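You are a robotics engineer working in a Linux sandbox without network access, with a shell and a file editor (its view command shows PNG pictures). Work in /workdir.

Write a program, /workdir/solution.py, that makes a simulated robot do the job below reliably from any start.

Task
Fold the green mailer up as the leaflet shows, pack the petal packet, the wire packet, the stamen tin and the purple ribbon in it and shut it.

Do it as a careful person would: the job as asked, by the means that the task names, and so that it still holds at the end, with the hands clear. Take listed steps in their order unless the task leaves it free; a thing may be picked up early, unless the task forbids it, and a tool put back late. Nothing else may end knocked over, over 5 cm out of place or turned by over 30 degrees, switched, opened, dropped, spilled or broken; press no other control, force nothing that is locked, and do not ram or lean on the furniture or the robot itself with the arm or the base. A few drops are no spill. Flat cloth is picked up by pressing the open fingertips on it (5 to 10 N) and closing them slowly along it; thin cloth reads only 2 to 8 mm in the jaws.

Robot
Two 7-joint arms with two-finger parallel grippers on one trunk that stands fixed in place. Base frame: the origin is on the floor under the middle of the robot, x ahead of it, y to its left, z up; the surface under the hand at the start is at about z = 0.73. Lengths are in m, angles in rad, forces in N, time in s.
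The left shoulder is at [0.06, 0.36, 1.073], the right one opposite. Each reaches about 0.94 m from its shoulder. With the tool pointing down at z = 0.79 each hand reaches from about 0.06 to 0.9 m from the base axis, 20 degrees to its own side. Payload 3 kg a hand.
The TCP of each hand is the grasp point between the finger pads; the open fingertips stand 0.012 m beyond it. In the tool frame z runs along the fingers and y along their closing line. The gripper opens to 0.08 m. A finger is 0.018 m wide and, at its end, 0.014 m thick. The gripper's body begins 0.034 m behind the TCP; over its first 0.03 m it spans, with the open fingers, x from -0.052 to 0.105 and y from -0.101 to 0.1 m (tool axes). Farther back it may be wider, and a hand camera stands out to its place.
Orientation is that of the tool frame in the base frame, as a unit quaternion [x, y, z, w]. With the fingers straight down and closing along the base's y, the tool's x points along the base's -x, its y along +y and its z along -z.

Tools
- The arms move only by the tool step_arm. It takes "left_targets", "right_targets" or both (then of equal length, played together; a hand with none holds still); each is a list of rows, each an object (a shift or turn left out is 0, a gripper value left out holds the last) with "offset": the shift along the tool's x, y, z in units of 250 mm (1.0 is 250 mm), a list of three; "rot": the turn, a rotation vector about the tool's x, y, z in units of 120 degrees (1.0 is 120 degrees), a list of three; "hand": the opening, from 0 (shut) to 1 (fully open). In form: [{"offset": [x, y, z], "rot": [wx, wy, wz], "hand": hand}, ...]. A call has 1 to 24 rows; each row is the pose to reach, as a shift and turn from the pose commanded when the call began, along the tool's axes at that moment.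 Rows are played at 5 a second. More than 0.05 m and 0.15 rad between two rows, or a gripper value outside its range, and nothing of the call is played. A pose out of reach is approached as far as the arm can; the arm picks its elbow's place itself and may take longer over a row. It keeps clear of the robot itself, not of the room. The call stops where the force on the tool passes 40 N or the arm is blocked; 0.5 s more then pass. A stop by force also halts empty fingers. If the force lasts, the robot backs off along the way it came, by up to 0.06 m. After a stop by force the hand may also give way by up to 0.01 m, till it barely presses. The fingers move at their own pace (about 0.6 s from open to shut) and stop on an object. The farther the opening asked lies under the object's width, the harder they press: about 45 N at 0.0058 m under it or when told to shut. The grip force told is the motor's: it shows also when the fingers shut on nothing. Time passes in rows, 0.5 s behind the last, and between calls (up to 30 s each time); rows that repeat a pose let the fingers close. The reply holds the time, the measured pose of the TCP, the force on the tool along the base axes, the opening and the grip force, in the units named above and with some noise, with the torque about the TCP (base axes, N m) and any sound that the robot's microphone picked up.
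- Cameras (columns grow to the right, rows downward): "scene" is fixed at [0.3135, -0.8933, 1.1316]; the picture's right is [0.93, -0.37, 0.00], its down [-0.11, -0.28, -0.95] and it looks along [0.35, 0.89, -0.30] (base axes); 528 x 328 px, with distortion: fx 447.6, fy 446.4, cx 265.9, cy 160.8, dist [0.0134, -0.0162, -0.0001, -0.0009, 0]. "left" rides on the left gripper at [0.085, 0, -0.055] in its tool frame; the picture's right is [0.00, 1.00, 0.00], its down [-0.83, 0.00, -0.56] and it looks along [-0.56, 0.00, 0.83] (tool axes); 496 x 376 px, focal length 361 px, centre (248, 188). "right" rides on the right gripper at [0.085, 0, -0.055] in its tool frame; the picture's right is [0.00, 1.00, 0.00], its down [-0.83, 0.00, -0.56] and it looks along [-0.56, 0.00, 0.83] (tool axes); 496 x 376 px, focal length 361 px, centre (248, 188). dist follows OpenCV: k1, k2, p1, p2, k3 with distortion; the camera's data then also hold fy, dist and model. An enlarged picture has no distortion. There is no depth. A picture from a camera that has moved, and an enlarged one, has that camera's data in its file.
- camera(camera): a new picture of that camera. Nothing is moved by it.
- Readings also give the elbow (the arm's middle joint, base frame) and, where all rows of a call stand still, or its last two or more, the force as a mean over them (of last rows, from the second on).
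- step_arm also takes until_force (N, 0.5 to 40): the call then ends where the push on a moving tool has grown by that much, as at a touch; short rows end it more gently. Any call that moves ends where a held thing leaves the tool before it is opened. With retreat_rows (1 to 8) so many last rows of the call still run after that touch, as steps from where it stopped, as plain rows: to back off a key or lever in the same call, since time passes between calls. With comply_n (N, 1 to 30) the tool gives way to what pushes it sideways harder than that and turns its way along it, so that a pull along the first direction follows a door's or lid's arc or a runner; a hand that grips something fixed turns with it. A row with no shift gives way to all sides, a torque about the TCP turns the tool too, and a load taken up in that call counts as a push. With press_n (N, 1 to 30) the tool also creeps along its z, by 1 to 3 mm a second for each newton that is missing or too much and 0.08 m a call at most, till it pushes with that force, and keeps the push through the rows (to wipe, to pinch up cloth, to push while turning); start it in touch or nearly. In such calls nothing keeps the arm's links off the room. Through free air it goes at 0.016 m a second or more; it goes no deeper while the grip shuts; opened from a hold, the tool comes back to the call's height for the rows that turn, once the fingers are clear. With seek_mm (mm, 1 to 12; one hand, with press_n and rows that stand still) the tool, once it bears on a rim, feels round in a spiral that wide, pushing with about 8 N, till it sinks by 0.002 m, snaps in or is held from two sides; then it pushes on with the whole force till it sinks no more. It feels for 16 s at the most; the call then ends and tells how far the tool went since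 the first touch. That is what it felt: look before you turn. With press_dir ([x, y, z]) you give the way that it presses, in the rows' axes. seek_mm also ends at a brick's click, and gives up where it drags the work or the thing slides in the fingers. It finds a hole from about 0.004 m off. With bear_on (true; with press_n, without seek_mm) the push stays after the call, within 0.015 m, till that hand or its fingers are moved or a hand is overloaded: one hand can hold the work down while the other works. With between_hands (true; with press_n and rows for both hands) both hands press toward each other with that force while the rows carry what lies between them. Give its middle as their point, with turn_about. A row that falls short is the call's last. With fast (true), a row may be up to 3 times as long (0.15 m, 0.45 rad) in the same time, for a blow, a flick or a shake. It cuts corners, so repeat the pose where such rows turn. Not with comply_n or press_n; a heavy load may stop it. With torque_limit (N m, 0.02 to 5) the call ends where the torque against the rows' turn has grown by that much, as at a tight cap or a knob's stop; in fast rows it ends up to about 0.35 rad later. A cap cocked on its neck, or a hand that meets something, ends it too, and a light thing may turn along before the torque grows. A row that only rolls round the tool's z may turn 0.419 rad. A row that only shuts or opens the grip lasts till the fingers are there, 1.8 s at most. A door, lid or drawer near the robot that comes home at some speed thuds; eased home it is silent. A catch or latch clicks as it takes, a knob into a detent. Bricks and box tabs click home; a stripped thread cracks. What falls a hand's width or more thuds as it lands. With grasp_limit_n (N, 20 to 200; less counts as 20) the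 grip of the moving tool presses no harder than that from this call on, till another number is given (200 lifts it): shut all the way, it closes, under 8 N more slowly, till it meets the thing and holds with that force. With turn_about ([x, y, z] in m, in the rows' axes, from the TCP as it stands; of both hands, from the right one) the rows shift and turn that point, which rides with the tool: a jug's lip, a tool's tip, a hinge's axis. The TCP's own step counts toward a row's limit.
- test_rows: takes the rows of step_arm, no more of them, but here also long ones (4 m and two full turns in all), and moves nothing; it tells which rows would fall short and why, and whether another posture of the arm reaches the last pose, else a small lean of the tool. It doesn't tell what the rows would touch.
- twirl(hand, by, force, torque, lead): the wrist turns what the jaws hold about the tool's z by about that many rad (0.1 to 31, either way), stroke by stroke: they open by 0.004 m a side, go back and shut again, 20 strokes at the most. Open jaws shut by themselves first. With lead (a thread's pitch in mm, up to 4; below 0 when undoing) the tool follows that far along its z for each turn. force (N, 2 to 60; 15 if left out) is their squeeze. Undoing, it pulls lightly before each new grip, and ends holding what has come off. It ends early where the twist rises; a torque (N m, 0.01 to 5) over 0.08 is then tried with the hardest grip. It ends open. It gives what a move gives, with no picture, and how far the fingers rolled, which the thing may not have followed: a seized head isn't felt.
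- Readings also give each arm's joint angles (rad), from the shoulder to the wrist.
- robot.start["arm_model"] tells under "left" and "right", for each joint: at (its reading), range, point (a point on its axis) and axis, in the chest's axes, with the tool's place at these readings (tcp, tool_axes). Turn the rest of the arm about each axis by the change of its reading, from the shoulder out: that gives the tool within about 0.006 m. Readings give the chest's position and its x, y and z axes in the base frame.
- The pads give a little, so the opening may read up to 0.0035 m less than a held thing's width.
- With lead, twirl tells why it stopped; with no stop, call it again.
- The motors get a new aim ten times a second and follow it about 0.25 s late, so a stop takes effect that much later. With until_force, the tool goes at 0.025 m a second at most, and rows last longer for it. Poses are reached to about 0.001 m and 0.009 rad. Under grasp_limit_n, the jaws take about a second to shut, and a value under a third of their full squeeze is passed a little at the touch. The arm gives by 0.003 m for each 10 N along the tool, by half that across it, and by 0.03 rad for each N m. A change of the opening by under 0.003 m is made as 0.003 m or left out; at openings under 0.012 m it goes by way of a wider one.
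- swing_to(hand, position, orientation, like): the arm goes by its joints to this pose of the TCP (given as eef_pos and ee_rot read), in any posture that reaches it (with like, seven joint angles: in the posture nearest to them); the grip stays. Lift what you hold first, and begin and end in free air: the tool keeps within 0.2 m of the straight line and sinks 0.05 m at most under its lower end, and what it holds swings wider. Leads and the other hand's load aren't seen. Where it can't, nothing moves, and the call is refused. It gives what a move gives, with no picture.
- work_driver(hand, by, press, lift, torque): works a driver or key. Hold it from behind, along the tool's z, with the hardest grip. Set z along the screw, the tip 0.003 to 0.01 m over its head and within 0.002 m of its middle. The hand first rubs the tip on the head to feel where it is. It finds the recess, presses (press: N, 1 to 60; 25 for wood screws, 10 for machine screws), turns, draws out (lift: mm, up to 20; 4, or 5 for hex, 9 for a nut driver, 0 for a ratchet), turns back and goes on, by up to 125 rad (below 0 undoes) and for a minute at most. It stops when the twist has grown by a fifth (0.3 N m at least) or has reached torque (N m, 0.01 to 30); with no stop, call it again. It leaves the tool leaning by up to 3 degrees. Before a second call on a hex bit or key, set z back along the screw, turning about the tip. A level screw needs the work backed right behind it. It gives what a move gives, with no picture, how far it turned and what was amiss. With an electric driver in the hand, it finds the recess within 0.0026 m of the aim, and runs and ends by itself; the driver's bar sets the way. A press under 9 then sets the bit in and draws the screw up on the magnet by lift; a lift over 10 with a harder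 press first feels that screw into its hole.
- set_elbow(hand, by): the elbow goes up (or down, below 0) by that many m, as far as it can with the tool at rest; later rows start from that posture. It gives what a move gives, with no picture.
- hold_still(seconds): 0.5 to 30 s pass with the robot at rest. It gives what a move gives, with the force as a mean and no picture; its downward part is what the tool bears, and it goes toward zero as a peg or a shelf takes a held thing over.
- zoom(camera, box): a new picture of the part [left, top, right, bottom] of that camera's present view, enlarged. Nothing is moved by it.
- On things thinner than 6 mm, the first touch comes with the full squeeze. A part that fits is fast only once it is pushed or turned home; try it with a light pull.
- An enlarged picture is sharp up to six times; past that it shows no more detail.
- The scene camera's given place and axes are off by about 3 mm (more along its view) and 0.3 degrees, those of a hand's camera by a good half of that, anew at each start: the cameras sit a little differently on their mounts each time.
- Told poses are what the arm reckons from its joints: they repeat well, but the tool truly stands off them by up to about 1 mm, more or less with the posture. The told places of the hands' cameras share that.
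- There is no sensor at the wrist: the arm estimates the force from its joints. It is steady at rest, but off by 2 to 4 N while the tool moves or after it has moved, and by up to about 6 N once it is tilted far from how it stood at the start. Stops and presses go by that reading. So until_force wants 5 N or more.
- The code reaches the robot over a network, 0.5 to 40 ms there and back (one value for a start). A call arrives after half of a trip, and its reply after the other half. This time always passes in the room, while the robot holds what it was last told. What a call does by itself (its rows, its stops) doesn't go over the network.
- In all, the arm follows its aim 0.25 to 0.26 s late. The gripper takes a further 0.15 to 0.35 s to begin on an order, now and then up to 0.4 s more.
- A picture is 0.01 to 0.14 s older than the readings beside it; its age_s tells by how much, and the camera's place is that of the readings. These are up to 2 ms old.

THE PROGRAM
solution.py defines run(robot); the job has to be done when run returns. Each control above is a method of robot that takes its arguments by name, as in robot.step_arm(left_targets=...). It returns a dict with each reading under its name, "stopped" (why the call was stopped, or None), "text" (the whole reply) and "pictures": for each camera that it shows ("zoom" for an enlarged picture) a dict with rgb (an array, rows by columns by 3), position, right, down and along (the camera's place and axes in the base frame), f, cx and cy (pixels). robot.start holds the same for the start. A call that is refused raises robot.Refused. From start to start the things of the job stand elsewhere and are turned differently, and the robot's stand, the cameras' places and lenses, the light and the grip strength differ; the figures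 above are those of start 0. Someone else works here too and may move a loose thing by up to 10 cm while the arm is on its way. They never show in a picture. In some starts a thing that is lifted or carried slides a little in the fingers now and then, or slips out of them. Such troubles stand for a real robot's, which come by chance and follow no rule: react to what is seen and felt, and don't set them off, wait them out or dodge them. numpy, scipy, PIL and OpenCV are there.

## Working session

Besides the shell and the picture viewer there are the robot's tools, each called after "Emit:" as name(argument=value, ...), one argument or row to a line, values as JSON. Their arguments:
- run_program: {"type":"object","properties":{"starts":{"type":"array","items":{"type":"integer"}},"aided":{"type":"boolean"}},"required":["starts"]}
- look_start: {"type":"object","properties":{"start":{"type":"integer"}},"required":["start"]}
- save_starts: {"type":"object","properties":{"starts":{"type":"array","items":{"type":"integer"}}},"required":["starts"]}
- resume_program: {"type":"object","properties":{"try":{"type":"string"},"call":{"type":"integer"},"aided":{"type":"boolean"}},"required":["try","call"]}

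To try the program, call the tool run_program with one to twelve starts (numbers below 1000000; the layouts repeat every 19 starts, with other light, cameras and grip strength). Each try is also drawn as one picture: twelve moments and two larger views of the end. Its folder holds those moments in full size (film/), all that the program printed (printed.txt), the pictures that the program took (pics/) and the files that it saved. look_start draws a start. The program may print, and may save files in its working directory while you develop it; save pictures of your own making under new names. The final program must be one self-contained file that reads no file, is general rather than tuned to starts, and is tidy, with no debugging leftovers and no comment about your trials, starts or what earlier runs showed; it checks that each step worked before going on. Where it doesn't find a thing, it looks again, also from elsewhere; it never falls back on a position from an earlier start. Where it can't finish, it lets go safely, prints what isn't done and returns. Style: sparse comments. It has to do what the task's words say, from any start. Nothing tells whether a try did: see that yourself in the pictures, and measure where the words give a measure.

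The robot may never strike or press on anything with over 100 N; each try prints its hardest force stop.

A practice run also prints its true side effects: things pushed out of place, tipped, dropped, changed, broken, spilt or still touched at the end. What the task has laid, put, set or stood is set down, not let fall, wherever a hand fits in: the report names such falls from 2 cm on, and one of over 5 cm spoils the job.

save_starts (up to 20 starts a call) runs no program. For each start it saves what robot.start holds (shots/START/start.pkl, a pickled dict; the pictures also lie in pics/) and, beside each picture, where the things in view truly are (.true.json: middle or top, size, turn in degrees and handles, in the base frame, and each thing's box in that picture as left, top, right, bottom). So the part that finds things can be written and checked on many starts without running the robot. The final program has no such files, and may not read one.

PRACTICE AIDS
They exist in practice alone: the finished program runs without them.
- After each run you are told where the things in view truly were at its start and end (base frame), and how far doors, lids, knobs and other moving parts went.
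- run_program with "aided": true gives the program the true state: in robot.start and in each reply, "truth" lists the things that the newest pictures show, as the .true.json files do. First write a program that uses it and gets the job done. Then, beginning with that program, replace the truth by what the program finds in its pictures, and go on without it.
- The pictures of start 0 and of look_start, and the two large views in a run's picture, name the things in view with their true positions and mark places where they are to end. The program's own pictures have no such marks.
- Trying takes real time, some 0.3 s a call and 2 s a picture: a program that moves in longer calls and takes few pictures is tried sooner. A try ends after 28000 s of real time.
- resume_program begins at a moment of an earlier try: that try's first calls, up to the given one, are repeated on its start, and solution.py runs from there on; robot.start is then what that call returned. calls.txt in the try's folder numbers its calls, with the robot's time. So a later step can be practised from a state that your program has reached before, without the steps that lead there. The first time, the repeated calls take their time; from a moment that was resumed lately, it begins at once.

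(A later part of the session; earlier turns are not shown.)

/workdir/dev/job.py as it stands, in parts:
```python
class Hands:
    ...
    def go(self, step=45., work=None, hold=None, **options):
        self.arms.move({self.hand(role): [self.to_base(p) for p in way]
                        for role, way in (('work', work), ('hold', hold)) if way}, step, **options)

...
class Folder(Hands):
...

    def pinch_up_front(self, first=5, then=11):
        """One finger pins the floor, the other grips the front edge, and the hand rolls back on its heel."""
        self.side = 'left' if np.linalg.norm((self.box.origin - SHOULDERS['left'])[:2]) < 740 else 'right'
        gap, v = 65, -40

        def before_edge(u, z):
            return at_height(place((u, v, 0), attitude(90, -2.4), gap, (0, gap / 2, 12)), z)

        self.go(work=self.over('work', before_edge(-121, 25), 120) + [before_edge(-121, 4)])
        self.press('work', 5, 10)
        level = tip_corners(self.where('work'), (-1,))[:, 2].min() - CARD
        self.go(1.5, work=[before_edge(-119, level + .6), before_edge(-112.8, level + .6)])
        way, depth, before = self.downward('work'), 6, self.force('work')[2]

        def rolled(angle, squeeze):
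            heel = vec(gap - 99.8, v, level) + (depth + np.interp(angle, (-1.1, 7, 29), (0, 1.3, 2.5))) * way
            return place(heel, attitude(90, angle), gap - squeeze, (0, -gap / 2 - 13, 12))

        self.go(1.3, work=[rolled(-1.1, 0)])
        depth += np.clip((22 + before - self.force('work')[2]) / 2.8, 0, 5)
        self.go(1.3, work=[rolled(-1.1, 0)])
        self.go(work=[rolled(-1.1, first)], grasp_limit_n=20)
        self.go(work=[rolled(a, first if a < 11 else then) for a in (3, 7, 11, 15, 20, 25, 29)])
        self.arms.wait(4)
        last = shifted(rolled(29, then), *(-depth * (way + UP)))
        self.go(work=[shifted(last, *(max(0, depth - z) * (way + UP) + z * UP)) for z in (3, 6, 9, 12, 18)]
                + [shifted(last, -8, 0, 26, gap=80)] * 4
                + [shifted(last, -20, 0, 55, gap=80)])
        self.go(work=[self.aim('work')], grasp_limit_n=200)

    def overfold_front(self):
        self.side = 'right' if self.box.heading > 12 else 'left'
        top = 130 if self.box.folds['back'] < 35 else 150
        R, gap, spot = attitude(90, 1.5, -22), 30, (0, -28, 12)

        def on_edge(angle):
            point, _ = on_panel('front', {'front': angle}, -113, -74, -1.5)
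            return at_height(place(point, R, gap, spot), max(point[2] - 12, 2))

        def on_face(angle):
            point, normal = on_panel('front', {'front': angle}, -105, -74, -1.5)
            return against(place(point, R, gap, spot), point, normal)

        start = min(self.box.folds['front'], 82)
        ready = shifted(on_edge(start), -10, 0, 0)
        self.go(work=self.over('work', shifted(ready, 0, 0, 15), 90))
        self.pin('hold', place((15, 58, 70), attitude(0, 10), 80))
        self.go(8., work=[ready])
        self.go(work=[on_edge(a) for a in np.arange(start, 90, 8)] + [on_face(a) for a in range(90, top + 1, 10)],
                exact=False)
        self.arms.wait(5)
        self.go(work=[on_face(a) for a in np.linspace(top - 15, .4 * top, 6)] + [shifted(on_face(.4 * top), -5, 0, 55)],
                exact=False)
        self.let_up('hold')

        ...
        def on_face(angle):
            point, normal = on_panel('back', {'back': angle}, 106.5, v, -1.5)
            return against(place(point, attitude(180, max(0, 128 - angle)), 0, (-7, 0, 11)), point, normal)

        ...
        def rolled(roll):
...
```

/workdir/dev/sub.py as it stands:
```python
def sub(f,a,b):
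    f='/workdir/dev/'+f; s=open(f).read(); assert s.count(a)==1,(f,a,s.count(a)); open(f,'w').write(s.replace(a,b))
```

```bash
cd /workdir; cat > /tmp/e.py <<'E'
exec(open('/workdir/dev/sub.py').read())
sub('job.py','''        self.go(work=[on_edge(a) for a in np.arange(start, 90, 8)] + [on_face(a) for a in range(90, top + 1, 10)],
                exact=False)
''','''        self.go(work=[on_edge(a) for a in np.arange(start, 90, 8)]
                + [on_face(a) for a in (90, 100, 110, 120, *range(126, top + 1, 4))], exact=False)
''')
sub('job.py','''    def pinch_up_front(self, first=5, then=11):''','''    def pinch_up_front(self):''')
sub('job.py','''rolled(-1.1, first)]''','''rolled(-1.1, 5)]''')
sub('job.py','''rolled(a, first if a < 11 else then)''','''rolled(a, 5 if a < 11 else 11)''')
sub('job.py','''rolled(29, then)''','''rolled(29, 11)''')
E
python3 /tmp/e.py; dev/b
```

```text
(no output)
```

Emit:
run_program(
  starts=[34,36,37,32,38,39],
  aided=true,
)

```text
start 34: the program ran to its end; ended at 711 s after 390 calls; force stops 2, the hardest at 40 N; side effects: none; picture: runs/083_start34/film.png
truly, at the start (base frame, m): green mailer middle [0.496, -0.225, 0.731], turned -74.0 degrees; petal packet middle [0.674, 0.201, 0.745], turned -16.0 degrees; green mailer inside top [0.5, -0.224, 0.733], turned -74.0 degrees; wire packet middle [0.65, 0.119, 0.744], turned -16.0 degrees; stamen tin middle [0.539, 0.24, 0.745], turned -106.0 degrees; purple ribbon middle [0.516, 0.158, 0.745], turned 74.0 degrees; parts board middle [0.605, 0.179, 0.733], turned -106.0 degrees; green mailer right outer wall middle [0.53, -0.345, 0.731], turned to -0.0 degrees (shut 90.0, open 0.0); green mailer right back ear middle [0.609, -0.314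, 0.731], turned to 0.0 degrees (shut 90.0, open 0.0); green mailer back wall middle [0.578, -0.201, 0.731], turned to -0.0 degrees (shut 90.0, open 0.0); green mailer right wall top middle [0.539, -0.376, 0.731], turned to 0.0 degrees (shut 90.0, open 0.0); green mailer right inner wall middle [0.548, -0.406, 0.731], turned to 0.0 degrees (shut 90.0, open 0.0); green mailer right front ear middle [0.447, -0.361, 0.731], turned to -0.0 degrees (shut 90.0, open 0.0); green mailer front wall middle [0.414, -0.248, 0.731], turned to -0.0 degrees (shut 90.0, open 0.0); green mailer right lid wing middle [0.689, -0.279, 0.731], turned to 0.0 degrees (shut 90.0, open 0.0); green mailer lid middle [0.659, -0.178, 0.731], turned to -0.0 degrees (shut 90.0, open 0.0)
truly, at the end (base frame, m): green mailer right wall top middle [0.51, -0.312, 0.79], turned to 87.7 degrees (shut 90.0, open 0.0); green mailer left wall top middle [0.512, -0.126, 0.789], turned to 94.9 degrees (shut 90.0, open 0.0); green mailer right outer wall middle [0.51, -0.315, 0.761], turned to 89.5 degrees (shut 90.0, open 0.0); green mailer left outer wall middle [0.512, -0.123, 0.761], turned to 89.6 degrees (shut 90.0, open 0.0); green mailer left lid wing middle [0.511, -0.136, 0.768], turned to 94.2 degrees (shut 90.0, open 0.0); green mailer right lid wing middle [0.51, -0.301, 0.768], turned to 96.6 degrees (shut 90.0, open 0.0); green mailer right inner wall middle [0.51, -0.308, 0.761], turned to 91.5 degrees (shut 90.0, open 0.0); green mailer left inner wall middle [0.511, -0.13, 0.76], turned to 85.4 degrees (shut 90.0, open 0.0); green mailer lid middle [0.511, -0.219, 0.789], turned to 89.5 degrees (shut 90.0, open 0.0); parts board middle [0.605, 0.179, 0.733], turned -106.0 degrees; green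 mailer tuck flap middle [0.457, -0.219, 0.762], turned to 90.0 degrees (shut 90.0, open 0.0); green mailer back wall middle [0.567, -0.22, 0.761], turned to 91.2 degrees (shut 90.0, open 0.0); green mailer front wall middle [0.454, -0.219, 0.76], turned to 89.2 degrees (shut 90.0, open 0.0)
truly, parts that move: green mailer right outer wall turns from 90 (shut) to 0 (open) degrees: -0 at the start, -0 to 90.3 on the way, 89.5 at the end; green mailer right back ear turns from 90 (shut) to 0 (open) degrees: 0 at the start, -69.4 to 154.9 on the way, 89.5 at the end; green mailer back wall turns from 90 (shut) to 0 (open) degrees: -0 at the start, -0 to 159.4 on the way, 91.2 at the end; green mailer right wall top turns from 90 (shut) to 0 (open) degrees: 0 at the start, 0 to 97.6 on the way, 87.7 at the end; green mailer right inner wall turns from 90 (shut) to 0 (open) degrees: 0 at the start, 0 to 108.4 on the way, 91.5 at the end; green mailer right front ear turns from 90 (shut) to 0 (open) degrees: -0 at the start, -14.7 to 148.3 on the way, 89.5 at the end; green mailer front wall turns from 90 (shut) to 0 (open) degrees: -0 at the start, -2.2 to 141.9 on the way, 89.2 at the end; green mailer right lid wing turns from 90 (shut) to 0 (open) degrees: 0 at the start, 0 to 162.8 on the way, 96.6 at the end
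[46] trying to lift the front wall: a hand was stopped: stopped in row 1 (left hand): the force on the tool passed its limit at 40 N (t
[60] trying to lift the front wall: a hand was stopped: stopped in row 1 (left hand): the force on the tool passed its limit at 40 N (t
[252] trying to pack the petal packet: a hand was stopped: stopped in row 3 (left hand): the held thing left the tool; the commanded pos
[390] The mailer is folded, packed and shut.

start 36: the program ran to its end; ended at 709 s after 384 calls; force stops 2, the hardest at 40 N; side effects: none; picture: runs/083_start36/film.png
truly, at the start (base frame, m): green mailer middle [0.511, -0.173, 0.731], turned -108.0 degrees; petal packet middle [0.616, 0.2, 0.745], turned 162.0 degrees; green mailer inside top [0.515, -0.174, 0.733], turned -108.0 degrees; wire packet middle [0.643, 0.28, 0.744], turned 162.0 degrees; stamen tin middle [0.749, 0.156, 0.745], turned 72.0 degrees; purple ribbon middle [0.775, 0.236, 0.745], turned -108.0 degrees; green mailer back wall middle [0.593, -0.199, 0.731], turned to -0.0 degrees (shut 90.0, open 0.0); green mailer left back ear middle [0.627, -0.087, 0.731], turned to 0.0 degrees (shut 90.0, open 0.0); green mailer lid middle [0.673, -0.224, 0.731], turned to -0.0 degrees (shut 90.0, open 0.0); green mailer left lid wing middle [0.706, -0.124, 0.731], turned to 0.0 degrees (shut 90.0, open 0.0); green mailer left outer wall middle [0.549, -0.054, 0.731], turned to -0.0 degrees (shut 90.0, open 0.0); parts board middle [0.685, 0.219, 0.733], turned 72.0 degrees; green mailer left wall top middle [0.559, -0.023, 0.731], turned to 0.0 degrees (shut 90.0, open 0.0); green mailer right back ear middle [0.556, -0.31, 0.731], turned to 0.0 degrees (shut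 90.0, open 0.0); green mailer tuck flap middle [0.749, -0.249, 0.731], turned to -0.0 degrees (shut 90.0, open 0.0); green mailer left inner wall middle [0.569, 0.007, 0.731], turned to 0.0 degrees (shut 90.0, open 0.0)
truly, at the end (base frame, m): green mailer middle [0.512, -0.218, 0.731], turned -90.0 degrees; green mailer right wall top middle [0.513, -0.311, 0.79], turned to 87.4 degrees (shut 90.0, open 0.0); green mailer left wall top middle [0.512, -0.125, 0.789], turned to 93.1 degrees (shut 90.0, open 0.0); green mailer right outer wall middle [0.513, -0.314, 0.761], turned to 89.5 degrees (shut 90.0, open 0.0); green mailer left outer wall middle [0.512, -0.122, 0.761], turned to 89.5 degrees (shut 90.0, open 0.0); green mailer right lid wing middle [0.512, -0.3, 0.768], turned to 95.3 degrees (shut 90.0, open 0.0); green mailer left lid wing middle [0.511, -0.135, 0.768], turned to 94.6 degrees (shut 90.0, open 0.0); green mailer right inner wall middle [0.513, -0.307, 0.761], turned to 91.9 degrees (shut 90.0, open 0.0); green mailer left inner wall middle [0.512, -0.129, 0.761], turned to 86.1 degrees (shut 90.0, open 0.0); green mailer lid middle [0.513, -0.218, 0.789], turned to 89.3 degrees (shut 90.0, open 0.0); green mailer tuck flap middle [0.458, -0.218, 0.763], turned to 90.3 degrees (shut 90.0, open 0.0); green mailer back wall middle [0.568, -0.218, 0.761], turned to 91.2 degrees (shut 90.0, open 0.0); green mailer front wall middle [0.455, -0.218, 0.76], turned to 89.2 degrees (shut 90.0, open 0.0); parts board middle [0.685, 0.219, 0.733], turned 72.0 degrees
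truly, parts that move: green mailer back wall turns from 90 (shut) to 0 (open) degrees: -0 at the start, -0 to 159.8 on the way, 91.2 at the end; green mailer left back ear turns from 90 (shut) to 0 (open) degrees: 0 at the start, -70.5 to 159.1 on the way, 89.5 at the end; green mailer lid turns from 90 (shut) to 0 (open) degrees: -0 at the start, -4.8 to 89.3 on the way, 89.3 at the end; green mailer left lid wing turns from 90 (shut) to 0 (open) degrees: 0 at the start, 0 to 159.3 on the way, 94.6 at the end; green mailer left outer wall turns from 90 (shut) to 0 (open) degrees: -0 at the start, -0 to 90.4 on the way, 89.5 at the end; green mailer left wall top turns from 90 (shut) to 0 (open) degrees: 0 at the start, -0.5 to 98.3 on the way, 93.1 at the end; green mailer right back ear turns from 90 (shut) to 0 (open) degrees: 0 at the start, -70.5 to 156.3 on the way, 89.5 at the end; green mailer tuck flap turns from 90 (shut) to 0 (open) degrees: -0 at the start, -0 to 108.3 on the way, 90.3 at the end
[43] trying to lift the front wall: a hand was stopped: stopped in row 1 (left hand): the force on the tool passed its limit at 40 N (t
[74] trying to lift the front wall: a hand was stopped: stopped in row 7 (left hand): the force on the tool passed its limit at 40 N (t
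[384] The mailer is folded, packed and shut.

start 37: the program ran to its end; ended at 815 s after 442 calls; force stops 3, the hardest at 40 N; side effects: none; picture: runs/083_start37/film.png
truly, at the start (base frame, m): green mailer middle [0.428, -0.243, 0.731], turned -65.0 degrees; petal packet middle [0.606, 0.288, 0.745], turned 66.0 degrees; green mailer inside top [0.432, -0.241, 0.733], turned -65.0 degrees; wire packet middle [0.684, 0.253, 0.744], turned 66.0 degrees; stamen tin middle [0.549, 0.161, 0.745], turned -24.0 degrees; purple ribbon middle [0.626, 0.126, 0.745], turned 156.0 degrees; parts board middle [0.618, 0.217, 0.733], turned -24.0 degrees; green mailer right lid wing middle [0.627, -0.266, 0.731], turned to 0.0 degrees (shut 90.0, open 0.0); green mailer lid middle [0.581, -0.171, 0.731], turned to -0.0 degrees (shut 90.0, open 0.0); green mailer tuck flap middle [0.654, -0.136, 0.731], turned to -0.0 degrees (shut 90.0, open 0.0); green mailer back wall middle [0.505, -0.206, 0.731], turned to -0.0 degrees (shut 90.0, open 0.0); green mailer right back ear middle [0.554, -0.313, 0.731], turned to 0.0 degrees (shut 90.0, open 0.0); leaflet middle [0.879, -0.207, 0.863], turned -100.0 degrees; green mailer left lid wing middle [0.537, -0.075, 0.731], turned to 0.0 degrees (shut 90.0, open 0.0); green mailer right outer wall middle [0.481, -0.356, 0.731], turned to -0.0 degrees (shut 90.0, open 0.0); green mailer left back ear middle [0.454, -0.101, 0.731], turned to 0.0 degrees (shut 90.0, open 0.0)
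truly, at the end (base frame, m): green mailer right wall top middle [0.508, -0.312, 0.79], turned to 86.8 degrees (shut 90.0, open 0.0); green mailer left wall top middle [0.508, -0.127, 0.789], turned to 93.4 degrees (shut 90.0, open 0.0); green mailer left outer wall middle [0.508, -0.124, 0.761], turned to 89.5 degrees (shut 90.0, open 0.0); green mailer right outer wall middle [0.508, -0.316, 0.761], turned to 89.5 degrees (shut 90.0, open 0.0); green mailer left lid wing middle [0.507, -0.136, 0.767], turned to 93.2 degrees (shut 90.0, open 0.0); green mailer right lid wing middle [0.508, -0.302, 0.767], turned to 94.6 degrees (shut 90.0, open 0.0); green mailer right inner wall middle [0.508, -0.309, 0.761], turned to 92.5 degrees (shut 90.0, open 0.0); green mailer left inner wall middle [0.508, -0.131, 0.761], turned to 85.9 degrees (shut 90.0, open 0.0); green mailer lid middle [0.508, -0.22, 0.789], turned to 89.7 degrees (shut 90.0, open 0.0); green mailer tuck flap middle [0.454, -0.22, 0.762], turned to 89.9 degrees (shut 90.0, open 0.0); green mailer back wall middle [0.564, -0.219, 0.761], turned to 91.2 degrees (shut 90.0, open 0.0); green mailer front wall middle [0.451, -0.22, 0.76], turned to 89.2 degrees (shut 90.0, open 0.0); parts board middle [0.618, 0.217, 0.733], turned -24.0 degrees
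truly, parts that move: green mailer right lid wing turns from 90 (shut) to 0 (open) degrees: 0 at the start, 0 to 163.6 on the way, 94.6 at the end; green mailer lid turns from 90 (shut) to 0 (open) degrees: -0 at the start, -4.7 to 89.7 on the way, 89.7 at the end; green mailer tuck flap turns from 90 (shut) to 0 (open) degrees: -0 at the start, -0 to 105.2 on the way, 89.9 at the end; green mailer back wall turns from 90 (shut) to 0 (open) degrees: -0 at the start, -0 to 160 on the way, 91.2 at the end; green mailer right back ear turns from 90 (shut) to 0 (open) degrees: 0 at the start, -71.2 to 154.2 on the way, 89.5 at the end; green mailer left lid wing turns from 90 (shut) to 0 (open) degrees: 0 at the start, 0 to 157 on the way, 93.2 at the end; green mailer right outer wall turns from 90 (shut) to 0 (open) degrees: -0 at the start, -0.2 to 90.4 on the way, 89.5 at the end; green mailer left back ear turns from 90 (shut) to 0 (open) degrees: 0 at the start, -71.2 to 157.7 on the way, 89.5 at the end
[47] trying to lift the front wall: a hand was stopped: stopped in row 7 (left hand): the force on the tool passed its limit at 40 N (t
[63] trying to lift the front wall: a hand was stopped: stopped in row 7 (left hand): the force on the tool passed its limit at 40 N (t
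[79] trying to lift the front wall: a hand was stopped: stopped in row 7 (left hand): the force on the tool passed its limit at 40 N (t
[300] trying to pack the petal packet: a hand was stopped: stopped in row 15 (left hand): the held thing left the tool; the commanded po
[442] The mailer is folded, packed and shut.

start 32: the program ran to its end; ended at 813 s after 441 calls; force stops 0; side effects: none; picture: runs/083_start32/film.png
truly, at the start (base frame, m): green mailer middle [0.42, -0.12, 0.731], turned -90.0 degrees; petal packet middle [0.396, 0.345, 0.745], turned 83.0 degrees; green mailer inside top [0.424, -0.12, 0.733], turned -90.0 degrees; wire packet middle [0.481, 0.335, 0.744], turned 83.0 degrees; stamen tin middle [0.38, 0.206, 0.745], turned -7.0 degrees; purple ribbon middle [0.464, 0.196, 0.745], turned 173.0 degrees; green mailer tuck flap middle [0.669, -0.121, 0.731], turned to -0.0 degrees (shut 90.0, open 0.0); green mailer lid middle [0.589, -0.121, 0.731], turned to -0.0 degrees (shut 90.0, open 0.0); leaflet middle [0.842, 0.0, 0.863], turned -90.0 degrees; green mailer left lid wing middle [0.591, -0.015, 0.731], turned to 0.0 degrees (shut 90.0, open 0.0); green mailer right lid wing middle [0.59, -0.227, 0.731], turned to 0.0 degrees (shut 90.0, open 0.0); green mailer back wall middle [0.505, -0.121, 0.731], turned to -0.0 degrees (shut 90.0, open 0.0); green mailer left back ear middle [0.505, -0.003, 0.731], turned to 0.0 degrees (shut 90.0, open 0.0); green mailer right back ear middle [0.503, -0.238, 0.731], turned to 0.0 degrees (shut 90.0, open 0.0); green mailer left outer wall middle [0.42, 0.005, 0.731], turned to -0.0 degrees (shut 90.0, open 0.0); parts board middle [0.429, 0.281, 0.733], turned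 -7.0 degrees
truly, at the end (base frame, m): green mailer right wall top middle [0.512, -0.313, 0.79], turned to 88.0 degrees (shut 90.0, open 0.0); green mailer left wall top middle [0.511, -0.128, 0.789], turned to 93.1 degrees (shut 90.0, open 0.0); green mailer right outer wall middle [0.512, -0.316, 0.761], turned to 89.5 degrees (shut 90.0, open 0.0); green mailer right lid wing middle [0.512, -0.303, 0.767], turned to 94.6 degrees (shut 90.0, open 0.0); green mailer left outer wall middle [0.511, -0.124, 0.761], turned to 89.5 degrees (shut 90.0, open 0.0); green mailer left lid wing middle [0.511, -0.137, 0.767], turned to 94.0 degrees (shut 90.0, open 0.0); green mailer right inner wall middle [0.512, -0.309, 0.761], turned to 91.3 degrees (shut 90.0, open 0.0); green mailer left inner wall middle [0.511, -0.132, 0.761], turned to 86.2 degrees (shut 90.0, open 0.0); green mailer lid middle [0.512, -0.22, 0.788], turned to 90.3 degrees (shut 90.0, open 0.0); green mailer tuck flap middle [0.458, -0.22, 0.761], turned to 89.3 degrees (shut 90.0, open 0.0); green mailer back wall middle [0.567, -0.22, 0.761], turned to 91.2 degrees (shut 90.0, open 0.0); green mailer front wall middle [0.455, -0.22, 0.76], turned to 89.2 degrees (shut 90.0, open 0.0); leaflet middle [0.842, 0.0, 0.863], turned -90.0 degrees; parts board middle [0.429, 0.281, 0.733], turned -7.0 degrees
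truly, parts that move: green mailer tuck flap turns from 90 (shut) to 0 (open) degrees: -0 at the start, -0 to 102 on the way, 89.3 at the end; green mailer lid turns from 90 (shut) to 0 (open) degrees: -0 at the start, -5.3 to 90.3 on the way, 90.3 at the end; green mailer left lid wing turns from 90 (shut) to 0 (open) degrees: 0 at the start, 0 to 158.3 on the way, 94 at the end; green mailer right lid wing turns from 90 (shut) to 0 (open) degrees: 0 at the start, 0 to 159.8 on the way, 94.6 at the end; green mailer back wall turns from 90 (shut) to 0 (open) degrees: -0 at the start, -0 to 160.5 on the way, 91.2 at the end; green mailer left back ear turns from 90 (shut) to 0 (open) degrees: 0 at the start, -72.5 to 155.8 on the way, 89.5 at the end; green mailer right back ear turns from 90 (shut) to 0 (open) degrees: 0 at the start, -72.5 to 154.4 on the way, 89.5 at the end; green mailer left outer wall turns from 90 (shut) to 0 (open) degrees: -0 at the start, -0 to 90.4 on the way, 89.5 at the end
[237] trying to pack the wire packet: a hand was stopped: stopped in row 9 (left hand): the held thing left the tool; the commanded pose
[264] trying to pack the wire packet: it is not to be seen
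[289] trying to pack the wire packet: it is not to be seen
[314] trying to pack the wire packet: it is not to be seen
[441] The mailer is folded, packed and shut.

start 38: the program ran to its end; ended at 669 s after 348 calls; force stops 0; side effects: none; picture: runs/083_start38/film.png
truly, at the start (base frame, m): green mailer middle [0.522, -0.161, 0.731], turned -87.0 degrees; petal packet middle [0.67, 0.237, 0.745], turned 120.0 degrees; green mailer inside top [0.526, -0.161, 0.733], turned -87.0 degrees; wire packet middle [0.743, 0.28, 0.744], turned 120.0 degrees; stamen tin middle [0.741, 0.117, 0.745], turned 30.0 degrees; purple ribbon middle [0.814, 0.16, 0.745], turned -150.0 degrees; green mailer front wall middle [0.437, -0.166, 0.731], turned to 0.0 degrees (shut 90.0, open 0.0); green mailer back wall middle [0.608, -0.156, 0.731], turned to -0.0 degrees (shut 90.0, open 0.0); green mailer left outer wall middle [0.515, -0.036, 0.731], turned to -0.0 degrees (shut 90.0, open 0.0); green mailer left front ear middle [0.431, -0.049, 0.731], turned to -0.0 degrees (shut 90.0, open 0.0); green mailer right outer wall middle [0.529, -0.286, 0.731], turned to -0.0 degrees (shut 90.0, open 0.0); green mailer left back ear middle [0.599, -0.039, 0.731], turned to 0.0 degrees (shut 90.0, open 0.0); green mailer left wall top middle [0.513, -0.004, 0.731], turned to 0.0 degrees (shut 90.0, open 0.0); green mailer right front ear middle [0.445, -0.283, 0.731], turned to -0.0 degrees (shut 90.0, open 0.0); green mailer right back ear middle [0.613, -0.273, 0.731], turned to 0.0 degrees (shut 90.0, open 0.0); green mailer right wall top middle [0.531, -0.318, 0.731], turned to 0.0 degrees (shut 90.0, open 0.0)
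truly, at the end (base frame, m): green mailer left wall top middle [0.508, -0.126, 0.789], turned to 93.7 degrees (shut 90.0, open 0.0); green mailer right wall top middle [0.509, -0.311, 0.79], turned to 86.8 degrees (shut 90.0, open 0.0); green mailer left outer wall middle [0.508, -0.122, 0.761], turned to 89.5 degrees (shut 90.0, open 0.0); green mailer right outer wall middle [0.509, -0.314, 0.761], turned to 89.5 degrees (shut 90.0, open 0.0); green mailer left lid wing middle [0.508, -0.135, 0.766], turned to 94.2 degrees (shut 90.0, open 0.0); green mailer right lid wing middle [0.509, -0.301, 0.766], turned to 96.0 degrees (shut 90.0, open 0.0); green mailer right inner wall middle [0.509, -0.307, 0.761], turned to 92.4 degrees (shut 90.0, open 0.0); green mailer left inner wall middle [0.508, -0.129, 0.761], turned to 85.6 degrees (shut 90.0, open 0.0); green mailer lid middle [0.509, -0.218, 0.788], turned to 90.7 degrees (shut 90.0, open 0.0); green mailer back wall middle [0.564, -0.218, 0.761], turned to 91.2 degrees (shut 90.0, open 0.0); green mailer tuck flap middle [0.455, -0.219, 0.76], turned to 88.8 degrees (shut 90.0, open 0.0); green mailer front wall middle [0.452, -0.219, 0.76], turned to 89.2 degrees (shut 90.0, open 0.0); parts board middle [0.734, 0.206, 0.733], turned 30.0 degrees
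truly, parts that move: green mailer front wall turns from 90 (shut) to 0 (open) degrees: 0 at the start, -2 to 143 on the way, 89.2 at the end; green mailer back wall turns from 90 (shut) to 0 (open) degrees: -0 at the start, -0 to 160.1 on the way, 91.2 at the end; green mailer left outer wall turns from 90 (shut) to 0 (open) degrees: -0 at the start, -0 to 90.4 on the way, 89.5 at the end; green mailer left front ear turns from 90 (shut) to 0 (open) degrees: -0 at the start, -18.4 to 149.7 on the way, 89.5 at the end; green mailer right outer wall turns from 90 (shut) to 0 (open) degrees: -0 at the start, -0 to 90.4 on the way, 89.5 at the end; green mailer left back ear turns from 90 (shut) to 0 (open) degrees: 0 at the start, -71.5 to 158.5 on the way, 89.5 at the end; green mailer left wall top turns from 90 (shut) to 0 (open) degrees: 0 at the start, -0.5 to 98.2 on the way, 93.7 at the end; green mailer right front ear turns from 90 (shut) to 0 (open) degrees: -0 at the start, -18.4 to 148 on the way, 89.5 at the end
[348] The mailer is folded, packed and shut.

start 39: the program ran to its end; ended at 657 s after 348 calls; force stops 0; side effects: none; picture: runs/083_start39/film.png
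truly, at the start (base frame, m): green mailer middle [0.545, -0.167, 0.731], turned -71.0 degrees; petal packet middle [0.514, 0.221, 0.745], turned 114.0 degrees; green mailer inside top [0.549, -0.166, 0.733], turned -71.0 degrees; wire packet middle [0.592, 0.255, 0.744], turned 114.0 degrees; stamen tin middle [0.571, 0.093, 0.745], turned 24.0 degrees; purple ribbon middle [0.649, 0.127, 0.745], turned -156.0 degrees; parts board middle [0.575, 0.182, 0.733], turned 24.0 degrees; green mailer front wall middle [0.464, -0.194, 0.731], turned to 0.0 degrees (shut 90.0, open 0.0); green mailer left front ear middle [0.428, -0.083, 0.731], turned to -0.0 degrees (shut 90.0, open 0.0); green mailer left outer wall middle [0.506, -0.049, 0.731], turned to -0.0 degrees (shut 90.0, open 0.0); green mailer back wall middle [0.626, -0.14, 0.731], turned to -0.0 degrees (shut 90.0, open 0.0); green mailer right front ear middle [0.503, -0.305, 0.731], turned to -0.0 degrees (shut 90.0, open 0.0); green mailer right outer wall middle [0.585, -0.286, 0.731], turned to -0.0 degrees (shut 90.0, open 0.0); green mailer left wall top middle [0.495, -0.018, 0.731], turned to 0.0 degrees (shut 90.0, open 0.0); green mailer left back ear middle [0.588, -0.029, 0.731], turned to 0.0 degrees (shut 90.0, open 0.0); green mailer right wall top middle [0.595, -0.317, 0.731], turned to 0.0 degrees (shut 90.0, open 0.0)
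truly, at the end (base frame, m): green mailer left wall top middle [0.52, -0.129, 0.789], turned to 93.8 degrees (shut 90.0, open 0.0); green mailer right wall top middle [0.511, -0.314, 0.79], turned to 86.1 degrees (shut 90.0, open 0.0); green mailer left outer wall middle [0.52, -0.125, 0.761], turned to 89.5 degrees (shut 90.0, open 0.0); green mailer left lid wing middle [0.519, -0.139, 0.768], turned to 95.2 degrees (shut 90.0, open 0.0); green mailer right outer wall middle [0.511, -0.317, 0.761], turned to 89.5 degrees (shut 90.0, open 0.0); green mailer right lid wing middle [0.511, -0.304, 0.768], turned to 94.4 degrees (shut 90.0, open 0.0); green mailer left inner wall middle [0.52, -0.133, 0.761], turned to 85.5 degrees (shut 90.0, open 0.0); green mailer right inner wall middle [0.511, -0.31, 0.761], turned to 93.2 degrees (shut 90.0, open 0.0); green mailer lid middle [0.516, -0.221, 0.789], turned to 89.4 degrees (shut 90.0, open 0.0); parts board middle [0.575, 0.182, 0.733], turned 24.0 degrees; green mailer tuck flap middle [0.462, -0.219, 0.763], turned to 90.2 degrees (shut 90.0, open 0.0); green mailer front wall middle [0.459, -0.219, 0.76], turned to 89.2 degrees (shut 90.0, open 0.0); green mailer back wall middle [0.571, -0.224, 0.761], turned to 91.1 degrees (shut 90.0, open 0.0)
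truly, parts that move: green mailer front wall turns from 90 (shut) to 0 (open) degrees: 0 at the start, -3.1 to 143.1 on the way, 89.2 at the end; green mailer left front ear turns from 90 (shut) to 0 (open) degrees: -0 at the start, -18.6 to 149.4 on the way, 89.5 at the end; green mailer left outer wall turns from 90 (shut) to 0 (open) degrees: -0 at the start, -0 to 90.4 on the way, 89.5 at the end; green mailer back wall turns from 90 (shut) to 0 (open) degrees: -0 at the start, -0 to 159.7 on the way, 91.1 at the end; green mailer right front ear turns from 90 (shut) to 0 (open) degrees: -0 at the start, -18.6 to 147.5 on the way, 89.5 at the end; green mailer right outer wall turns from 90 (shut) to 0 (open) degrees: -0 at the start, -0 to 90.4 on the way, 89.5 at the end; green mailer left wall top turns from 90 (shut) to 0 (open) degrees: 0 at the start, -0.4 to 98.2 on the way, 93.8 at the end; green mailer left back ear turns from 90 (shut) to 0 (open) degrees: 0 at the start, -70.2 to 158.9 on the way, 89.5 at the end
[348] The mailer is folded, packed and shut.
```

```bash
cd /workdir; grep -E "SIGHT|MISSING|!!|carry|put_in" runs/083_start32/log.txt | sed -n '9,200p' | grep -v "None$" | cut -c1-175 | head -60
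```

```text
[204] SIGHT 27 petal packet [396.0, 347.0, 745.0] yaw 84 m0.3 h18 err[0.3, 1.8, -0.0]
[208] SIGHT 28 petal packet [387.0, 280.0, 745.0] yaw 83 m0.4 h18 err[0.1, -0.1, -0.0]
[211] SIGHT 29 petal packet [387.0, 280.0, 745.0] yaw 82 m0.5 h18 err[0.1, -0.2, -0.0]
[212]   put_in t=420 L[0,0,1] off(0.5,-1.4,0.0) 
[215]   put_in t=424 L[1,-1,1]w43.5/26N off(0.5,-1.4,0.0) 
[216]   carry t=425 L[2,-2,-1]w43.5/27N off(0.5,-1.4,0.0) 
[217]   carry t=428 L[2,0,0]w43.5/26N off(0.5,-1.9,-0.2) 
[220]   carry t=433 L[0,-1,-1]w43.5/26N off(0.0,-1.1,0.3) 
[222]   put_in t=437 L[0,-1,1] off(-0.0,-1.1,0.3) 
[223]   put_in t=439 L[1,-1,0] off(-0.0,-1.4,0.2) 
[225] MISSING ['wp', 'st', 'pr'] pp[-1, -48, 12] t0 y-179
[228] SIGHT 31 wire packet [481.0, 339.0, 739.0] yaw 84 m0.8 h17 err[0.1, 3.8, -5.2]
[231] SIGHT 32 wire packet [481.0, 336.0, 744.0] yaw 83 m0.2 h17 err[-0.4, 0.8, 0.5]
[232]   put_in t=452 L[1,-1,0] off(-0.0,-1.1,0.3) 
[235]   put_in t=455 L[0,-1,1]w25.2/27N off(-0.0,-1.1,0.3) 
[236]   carry t=456 L[0,0,-1]w25.2/27N off(-0.0,-1.1,0.3) 
[237]   carry t=459 L[1,-1,1] off(0.1,-1.5,0.2) 
!! [237] t=459 trying to pack the wire packet: a hand was stopped: stopped in row 9 (left hand): the held thing left the tool; the commanded pose is now the 
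[245] MISSING ['wp', 'st', 'pr'] pp[-1, -48, 12] t0 y-179
[248] SIGHT 34 wire packet [488.0, 174.0, 739.0] yaw -37 m0.9 h17 err[-3.8, -0.5, -17.5]
[255] SIGHT 37 wire packet [496.0, 182.0, 744.0] yaw 120 m1.5 h17 err[4.5, 7.8, -11.5]
!! [264] t=498 trying to pack the wire packet: it is not to be seen
[269] MISSING ['wp', 'st', 'pr'] pp[-1, -48, 12] t0 y-179
[271] SIGHT 43 wire packet [489.0, 175.0, 739.0] yaw -39 m0.9 h17 err[-3.3, 0.5, -17.5]
[278] SIGHT 46 wire packet [496.0, 182.0, 744.0] yaw 120 m1.5 h17 err[4.4, 7.7, -11.5]
!! [289] t=532 trying to pack the wire packet: it is not to be seen
[294] MISSING ['wp', 'st', 'pr'] pp[-1, -48, 12] t0 y-179
[296] SIGHT 52 wire packet [488.0, 173.0, 739.0] yaw -36 m0.8 h17 err[-3.7, -1.0, -17.5]
[303] SIGHT 55 wire packet [498.0, 183.0, 742.0] yaw -60 m1.5 h17 err[5.9, 9.4, -14.1]
!! [314] t=567 trying to pack the wire packet: it is not to be seen
[319] MISSING ['wp', 'st', 'pr'] pp[-1, -48, 12] t0 y-179
[323] SIGHT 62 stamen tin [382.0, 206.0, 740.0] yaw -37 m1.7 h18 err[1.9, 0.3, -5.4]
[327] SIGHT 63 stamen tin [382.0, 205.0, 742.0] yaw 4 m0.4 h18 err[2.3, -0.6, -2.8]
[328]   put_in t=587 L[1,-1,0] off(0.4,-1.0,-0.2) 
[331]   put_in t=590 L[0,-1,0]w41.7/27N off(0.4,-1.0,-0.2) 
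[332]   carry t=592 L[1,-1,-2]w41.7/27N off(0.4,-1.0,-0.2) 
[333]   carry t=594 L[0,0,0]w41.7/27N off(0.2,-1.6,-0.2) 
[336]   carry t=598 L[1,-2,0]w41.7/26N off(-0.2,-1.2,0.3) 
[338]   put_in t=602 L[1,-1,2] off(-0.1,-1.2,0.3) 
[339]   put_in t=604 L[0,0,-1] off(-0.2,-1.2,0.2) 
[341] MISSING ['wp', 'pr'] pp[-1, -48, 12] t0 y-179  st[15, 15, 12] t0 y18
[346] SIGHT 66 purple ribbon [460.0, 198.0, 750.0] yaw 85 m2.9 h40 err[-4.3, 2.3, 5.0]
[350] SIGHT 67 purple ribbon [463.0, 194.0, 739.0] yaw 17 m1.6 h18 err[-0.7, -1.7, -5.9]
[351]   put_in t=624 L[0,-1,1] off(-0.1,-0.8,0.2) 
[354]   put_in t=628 L[0,-2,1]w39.3/26N off(-0.1,-0.9,0.2) 
[355]   carry t=629 L[1,0,-2]w39.3/26N off(-0.1,-0.9,0.2) 
[356]   carry t=631 L[1,0,0]w39.3/27N off(-0.3,-1.4,0.1) 
[359]   carry t=636 L[1,-2,0]w39.3/27N off(0.2,-1.0,0.3) 
[361]   put_in t=640 L[1,-1,1] off(0.2,-1.1,0.2) 
[362]   put_in t=642 L[0,-1,0] off(0.2,-1.2,0.2) 
[364] MISSING ['wp'] pp[-1, -48, 12] t0 y-179  st[15, 15, 12] t0 y18  pr[-26, -1, 12] t0 y-162
[367] SIGHT 69 wire packet [532.0, 103.0, 739.0] yaw 71 m0.6 h17 err[-0.0, 0.6, 0.5]
[370] SIGHT 70 wire packet [532.0, 103.0, 739.0] yaw 71 m0.1 h17 err[0.3, 1.1, 1.4]
[371]   put_in t=655 L[0,-1,0] off(0.3,-1.3,0.2) 
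[374]   put_in t=658 L[0,-1,1]w25.2/26N off(0.3,-1.3,0.2) 
[375]   carry t=660 L[0,-1,-2]w25.2/26N off(0.3,-1.3,0.2) 
[376]   carry t=663 L[2,-1,0]w25.2/26N off(0.2,-1.4,0.1) 
[379]   carry t=667 L[1,-1,1]w25.2/26N off(0.2,-1.5,0.3) 
[381]   put_in t=671 L[0,-2,3] off(0.6,-2.8,0.2) 
[382]   put_in t=673 L[1,0,-1] off(0.4,-2.7,0.2) 
```

```bash
cd /workdir; for s in 34 36 37; do echo "--- $s"; awk '/^== .*fold the front wall/{exit} /^== .*lift/{c++} c>=1' runs/083_start$s/log.txt | grep -v "^    q\|swung\|back_off\|^!!" | sed -E 's/ t=[0-9]+//; s/pinch_up_front/p/' | cut -c1-110; done | head -150
```

```text
--- 34
== [18] lift the front wall
[19]   p L[0,-1,0] off(-1.4,0.0,0.1) 
[20]   press L[0,-1,0] off(-1.4,0.0,0.1) 
[21]   press L[0,-1,0] off(-1.4,0.0,0.1) 
[22]   press L[-1,-1,2]e(0.2,-1.1,1.1|0.2) off(-1.4,0.0,0.1) 
[23]   press L[-1,-2,4]e(0.6,-1.2,2.5|0.3) off(-1.3,0.3,0.0) 
[24]   press L[-1,-1,7] off(-1.3,0.3,0.0) 
[25]   p L[-2,0,0] off(2.0,-0.5,-0.2) 
[26]   p L[-4,3,16] off(2.1,-0.6,-0.1) 
[27]   p L[-3,2,19] off(2.1,-0.6,-0.1) 
[28]   p L[-3,3,19]w63.5/12N off(2.1,-0.6,-0.1) 
[29]   p L[-4,-3,18] off(12.3,-0.6,-0.9) front=7
[31]   p L[0,-1,0] off(15.0,-0.2,-1.1) 
[32]   p L[1,0,0] off(15.0,-0.2,-1.1) 
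[36] LOOK 11 501/512 (513,-220,14.8) front=7 err(1.2,0.0,-0.1) 
== [36] lift the front wall
[37]   p L[-1,-1,1] off(-1.3,-0.2,0.0) 
[38]   press L[-1,-1,1] off(-1.3,-0.2,0.0) 
[39]   press L[-1,-1,1] off(-1.3,-0.2,0.0) 
[40]   press L[-1,-2,3] off(-1.1,0.4,0.1) 
[41]   press L[-1,-2,5] off(-1.1,0.5,0.1) 
[42]   press L[-1,-1,8] off(-1.1,0.5,0.1) 
[43]   p L[-1,0,0] off(1.5,-0.7,-0.1) 
[44]   p L[-2,3,16] off(1.5,-0.7,-0.1) 
[45]   p L[-1,3,19] off(1.5,-0.7,-0.1) 
    > 46 stopped in row 1 (left hand): the force on the tool passed its limit at 40 N (the readings are from a
[46]   p L[-1,0,2] off(5.1,-0.9,-0.2) 
[51] LOOK 12 501/513 (520,-219,14.4) front=7 err(1.0,-0.1,-0.1) 
== [51] lift the front wall
[52]   p L[0,0,1] off(-1.2,0.2,0.0) 
[53]   press L[0,0,2] off(-1.2,0.2,0.0) 
[54]   press L[0,-1,2] off(-1.2,0.2,0.0) 
[55]   press L[1,-1,3]e(0.2,-1.0,1.2|0.4) off(-1.2,0.3,0.0) 
[56]   press L[0,0,6] off(-1.2,0.3,0.0) 
[57]   p L[-13,5,3]w65.8/5N off(0.4,-0.9,-0.1) 
[58]   p L[-17,9,20]w65.8/5N off(0.3,-1.0,-0.1) 
[59]   p L[-16,8,23]w65.8/5N off(0.5,-1.0,0.0) 
    > 60 stopped in row 1 (left hand): the force on the tool passed its limit at 40 N (the readings are from a
[60]   p L[0,0,0] off(3.3,-1.8,0.1) 
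[65] LOOK 13 500/511 (524,-220,14.4) front=7 err(1.3,-0.2,-0.1) 
== [65] lift the front wall
[66]   p R[-1,0,2] off(-1.1,0.2,0.0) 
[67]   press R[-1,-1,1] off(-1.1,0.2,0.0) 
[68]   press R[-1,-1,2] off(-1.1,0.2,0.0) 
[69]   press R[0,0,6] off(-1.1,0.2,0.0) 
[70]   press R[-1,0,9] off(-1.1,0.2,0.0) 
[71]   p R[-2,0,0] off(0.9,0.3,0.2) 
[72]   p R[-5,0,22] off(0.9,0.3,0.2) 
[73]   p R[-5,0,22] off(1.0,0.2,0.2) 
[74]   p R[-5,0,22]w63.7/11N off(1.0,0.2,0.2) 
[75]   p R[-7,0,22] off(6.7,0.7,0.4) front=12
[77]   p R[-2,1,0] off(8.0,0.7,0.5) 
[78]   p R[-2,1,1] off(8.0,0.7,0.5) 
[81] LOOK 14 503/514 (533,-217,14.8) front=11 err(1.2,-0.1,-0.0) 
--- 36
== [18] lift the front wall
[19]   p L[1,-1,1] off(-0.1,-0.5,0.0) 
[20]   press L[1,-1,1] off(-0.1,-0.5,0.0) 
[21]   press L[1,-1,1] off(-0.1,-0.5,0.0) 
[22]   press L[2,-2,4] off(-0.1,-0.5,0.0) 
[23]   press L[3,-3,7] off(-0.1,-0.5,0.0) 
[24]   p L[0,-2,0] off(2.3,-0.4,-0.3) 
[25]   p L[-2,0,18] off(2.4,-0.5,-0.2) 
[26]   p L[-1,0,20] off(2.4,-0.5,-0.2) 
[27]   p L[-2,1,21]w60.8/3N off(3.5,-0.6,-0.2) 
[28]   p L[1,-1,17] off(2.6,-0.4,-0.1) 
[30]   p L[1,-2,0] off(2.0,-0.5,-0.2) 
[31]   p L[-1,-3,0] off(2.0,-0.5,-0.2) 
[34] LOOK 11 509/519 (514,-173,-17.8) front=-2 err(0.0,0.6,0.1) 
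== [34] lift the front wall
[35]   p L[0,-2,2] off(0.1,-0.7,-0.1) 
[36]   press L[1,-2,2] off(0.1,-0.7,-0.1) 
[37]   press L[1,-1,1] off(0.1,-0.7,-0.1) 
[38]   press L[3,-1,4] off(0.1,-0.7,-0.1) 
[39]   press L[4,-1,6] off(0.1,-0.7,-0.1) 
[40]   p L[-1,-2,1] off(1.3,-0.8,-0.2) 
[41]   p L[-2,-2,17] off(1.5,-0.8,-0.1) 
[42]   p L[-4,0,24] off(1.5,-0.8,-0.1) 
    > 43 stopped in row 1 (left hand): the force on the tool passed its limit at 40 N (the readings are from a
[43]   p L[1,-1,1] off(4.2,-0.6,-0.2) 
[48] LOOK 12 507/518 (517,-174,-18.0) front=-1 err(-0.4,0.8,-0.0) 
== [48] lift the front wall
[49]   p L[2,-2,1] off(0.3,-0.7,-0.1) 
[50]   press L[2,0,2] off(0.3,-0.7,-0.1) 
[51]   press L[0,-1,1] off(0.3,-0.7,-0.1) 
[52]   press L[1,1,3]e(0.8,-0.7,1.2|0.3) off(0.3,-0.7,-0.1) 
[53]   press L[2,0,7] off(0.3,-0.7,-0.1) 
[54]   p L[1,-1,0] off(2.3,-1.1,-0.2) 
[55]   p L[-1,2,17] off(2.6,-1.3,-0.0) 
[56]   p L[-3,3,22] off(2.6,-1.3,-0.1) 
[57]   p L[-4,2,23]w62.9/13N off(2.6,-1.3,-0.1) 
[58]   p L[-3,-2,20] off(3.0,-1.3,0.2) front=8
[60]   p L[0,-1,0]e(1.2,-1.0,-0.3|0.3) off(2.9,-1.2,0.1) 
[61]   p L[1,-1,0]e(0.9,-1.4,-0.1|0.4) off(2.9,-1.2,0.1) 
[64] LOOK 13 507/519 (520,-176,-17.9) front=6 err(0.3,0.5,0.1) 
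== [64] lift the front wall
[65]   p L[0,-1,0]e(-0.3,-1.7,0.5|0.3) off(-0.2,-0.5,0.0) 
[66]   press L[0,-2,2]e(0.2,-1.9,0.4|0.3) off(-0.2,-0.5,0.0) 
[67]   press L[1,0,1]e(0.9,-1.3,0.7|0.3) off(-0.2,-0.5,0.0) 
[68]   press L[1,1,4]e(0.1,-2.0,1.5|0.3) off(-0.2,-0.5,0.0) 
[69]   press L[1,-1,7] off(-0.2,-0.5,0.0) 
[70]   p L[1,-1,0]e(-0.1,-1.7,-0.0|0.3) off(1.6,-0.7,-0.1) 
[71]   p L[-1,-2,17] off(1.6,-0.7,-0.1) 
[72]   p L[-3,0,21] off(1.6,-0.7,-0.1) 
[73]   p L[-4,2,19]w61.4/6N off(1.6,-0.7,-0.1) 
    > 74 stopped in row 7 (left hand): the force on the tool passed its limit at 40 N (the readings are from a
[74]   p L[0,-1,2] off(8.1,-0.3,-0.6) front=10
[79] LOOK 14 511/522 (533,-181,-18.9) front=8 err(0.2,0.4,0.0) 
== [79] lift the front wall
[80]   p L[1,-1,0] off(-0.3,-0.5,-0.0) 
[81]   press L[1,-2,0] off(-0.3,-0.5,-0.0) 
[82]   press L[1,-1,1] off(-0.3,-0.5,-0.0) 
[83]   press L[1,-1,2]e(-0.0,-0.7,1.6|0.3) off(-0.3,-0.5,-0.0) 
[84]   press L[1,-2,6] off(-0.3,-0.5,-0.0) 
[85]   p L[0,-2,0] off(-0.0,-0.5,-0.0) 
[86]   p L[-2,1,15] off(0.7,-0.4,-0.1) 
[87]   p L[0,1,20] off(0.7,-0.4,-0.1) 
[88]   p L[-4,0,22]w61.1/6N off(0.9,-0.5,-0.1) 
[89]   p L[-5,0,21]w54.9/5N off(1.6,-0.4,0.1) front=46
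[91]   p L[0,-2,-1] off(4.2,-0.5,-0.0) front=23
[92]   p L[1,-1,0] off(4.2,-0.5,-0.0) 
[95] LOOK 15 505/517 (538,-182,-19.0) front=22 err(0.6,0.4,-0.1) 
--- 37
== [19] lift the front wall
[20]   p L[1,1,-2] off(-0.4,0.1,0.1) 
[21]   press L[1,0,-2] off(-0.4,0.1,0.1) 
[22]   press L[1,0,0] off(-0.4,0.1,0.1) 
[23]   press L[2,-2,1] off(-0.4,0.1,0.1) 
[24]   press L[1,-3,2]e(-0.2,-0.9,2.6|0.4) off(-0.4,0.1,0.1) 
[25]   press L[2,-1,7] off(-0.4,0.1,0.1) 
[26]   p L[0,-1,-1] off(1.9,-0.2,-0.0) 
[27]   p L[1,1,14] off(2.0,-0.2,0.0) 
[28]   p L[0,2,20] off(2.0,-0.2,0.0) 
[29]   p L[2,-1,19]w63.6/8N off(2.0,-0.2,0.0) 
[30]   p L[-1,-4,18] off(0.7,-0.2,-0.0) front=2
[32]   p L[1,-1,-2] off(0.7,0.2,-0.1) 
[33]   p L[1,-1,-2] off(0.7,0.2,-0.1) 
[37] LOOK 11 505/519 (429,-242,24.9) front=-0 err(0.5,0.4,-0.1) 
== [37] lift the front wall
[38]   p L[2,-1,0] off(-0.4,-0.3,0.1) 
[39]   press L[2,-1,0] off(-0.4,-0.3,0.1) 
[40]   press L[1,-2,1] off(-0.4,-0.3,0.1) 
[41]   press L[0,-3,4] off(-0.3,-0.2,0.1) 
[42]   press L[-1,-3,6] off(-0.3,-0.2,0.1) 
[43]   p L[1,-1,0] off(2.7,-0.6,0.1) 
[44]   p L[1,1,17] off(2.7,-0.6,0.1) 
[45]   p L[1,1,19] off(2.7,-0.6,0.1) 
[46]   p L[0,1,17]w63.1/8N off(2.4,-0.8,0.0) 
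    > 47 stopped in row 7 (left hand): the force on the tool passed its limit at 40 N (the readings are from a
```

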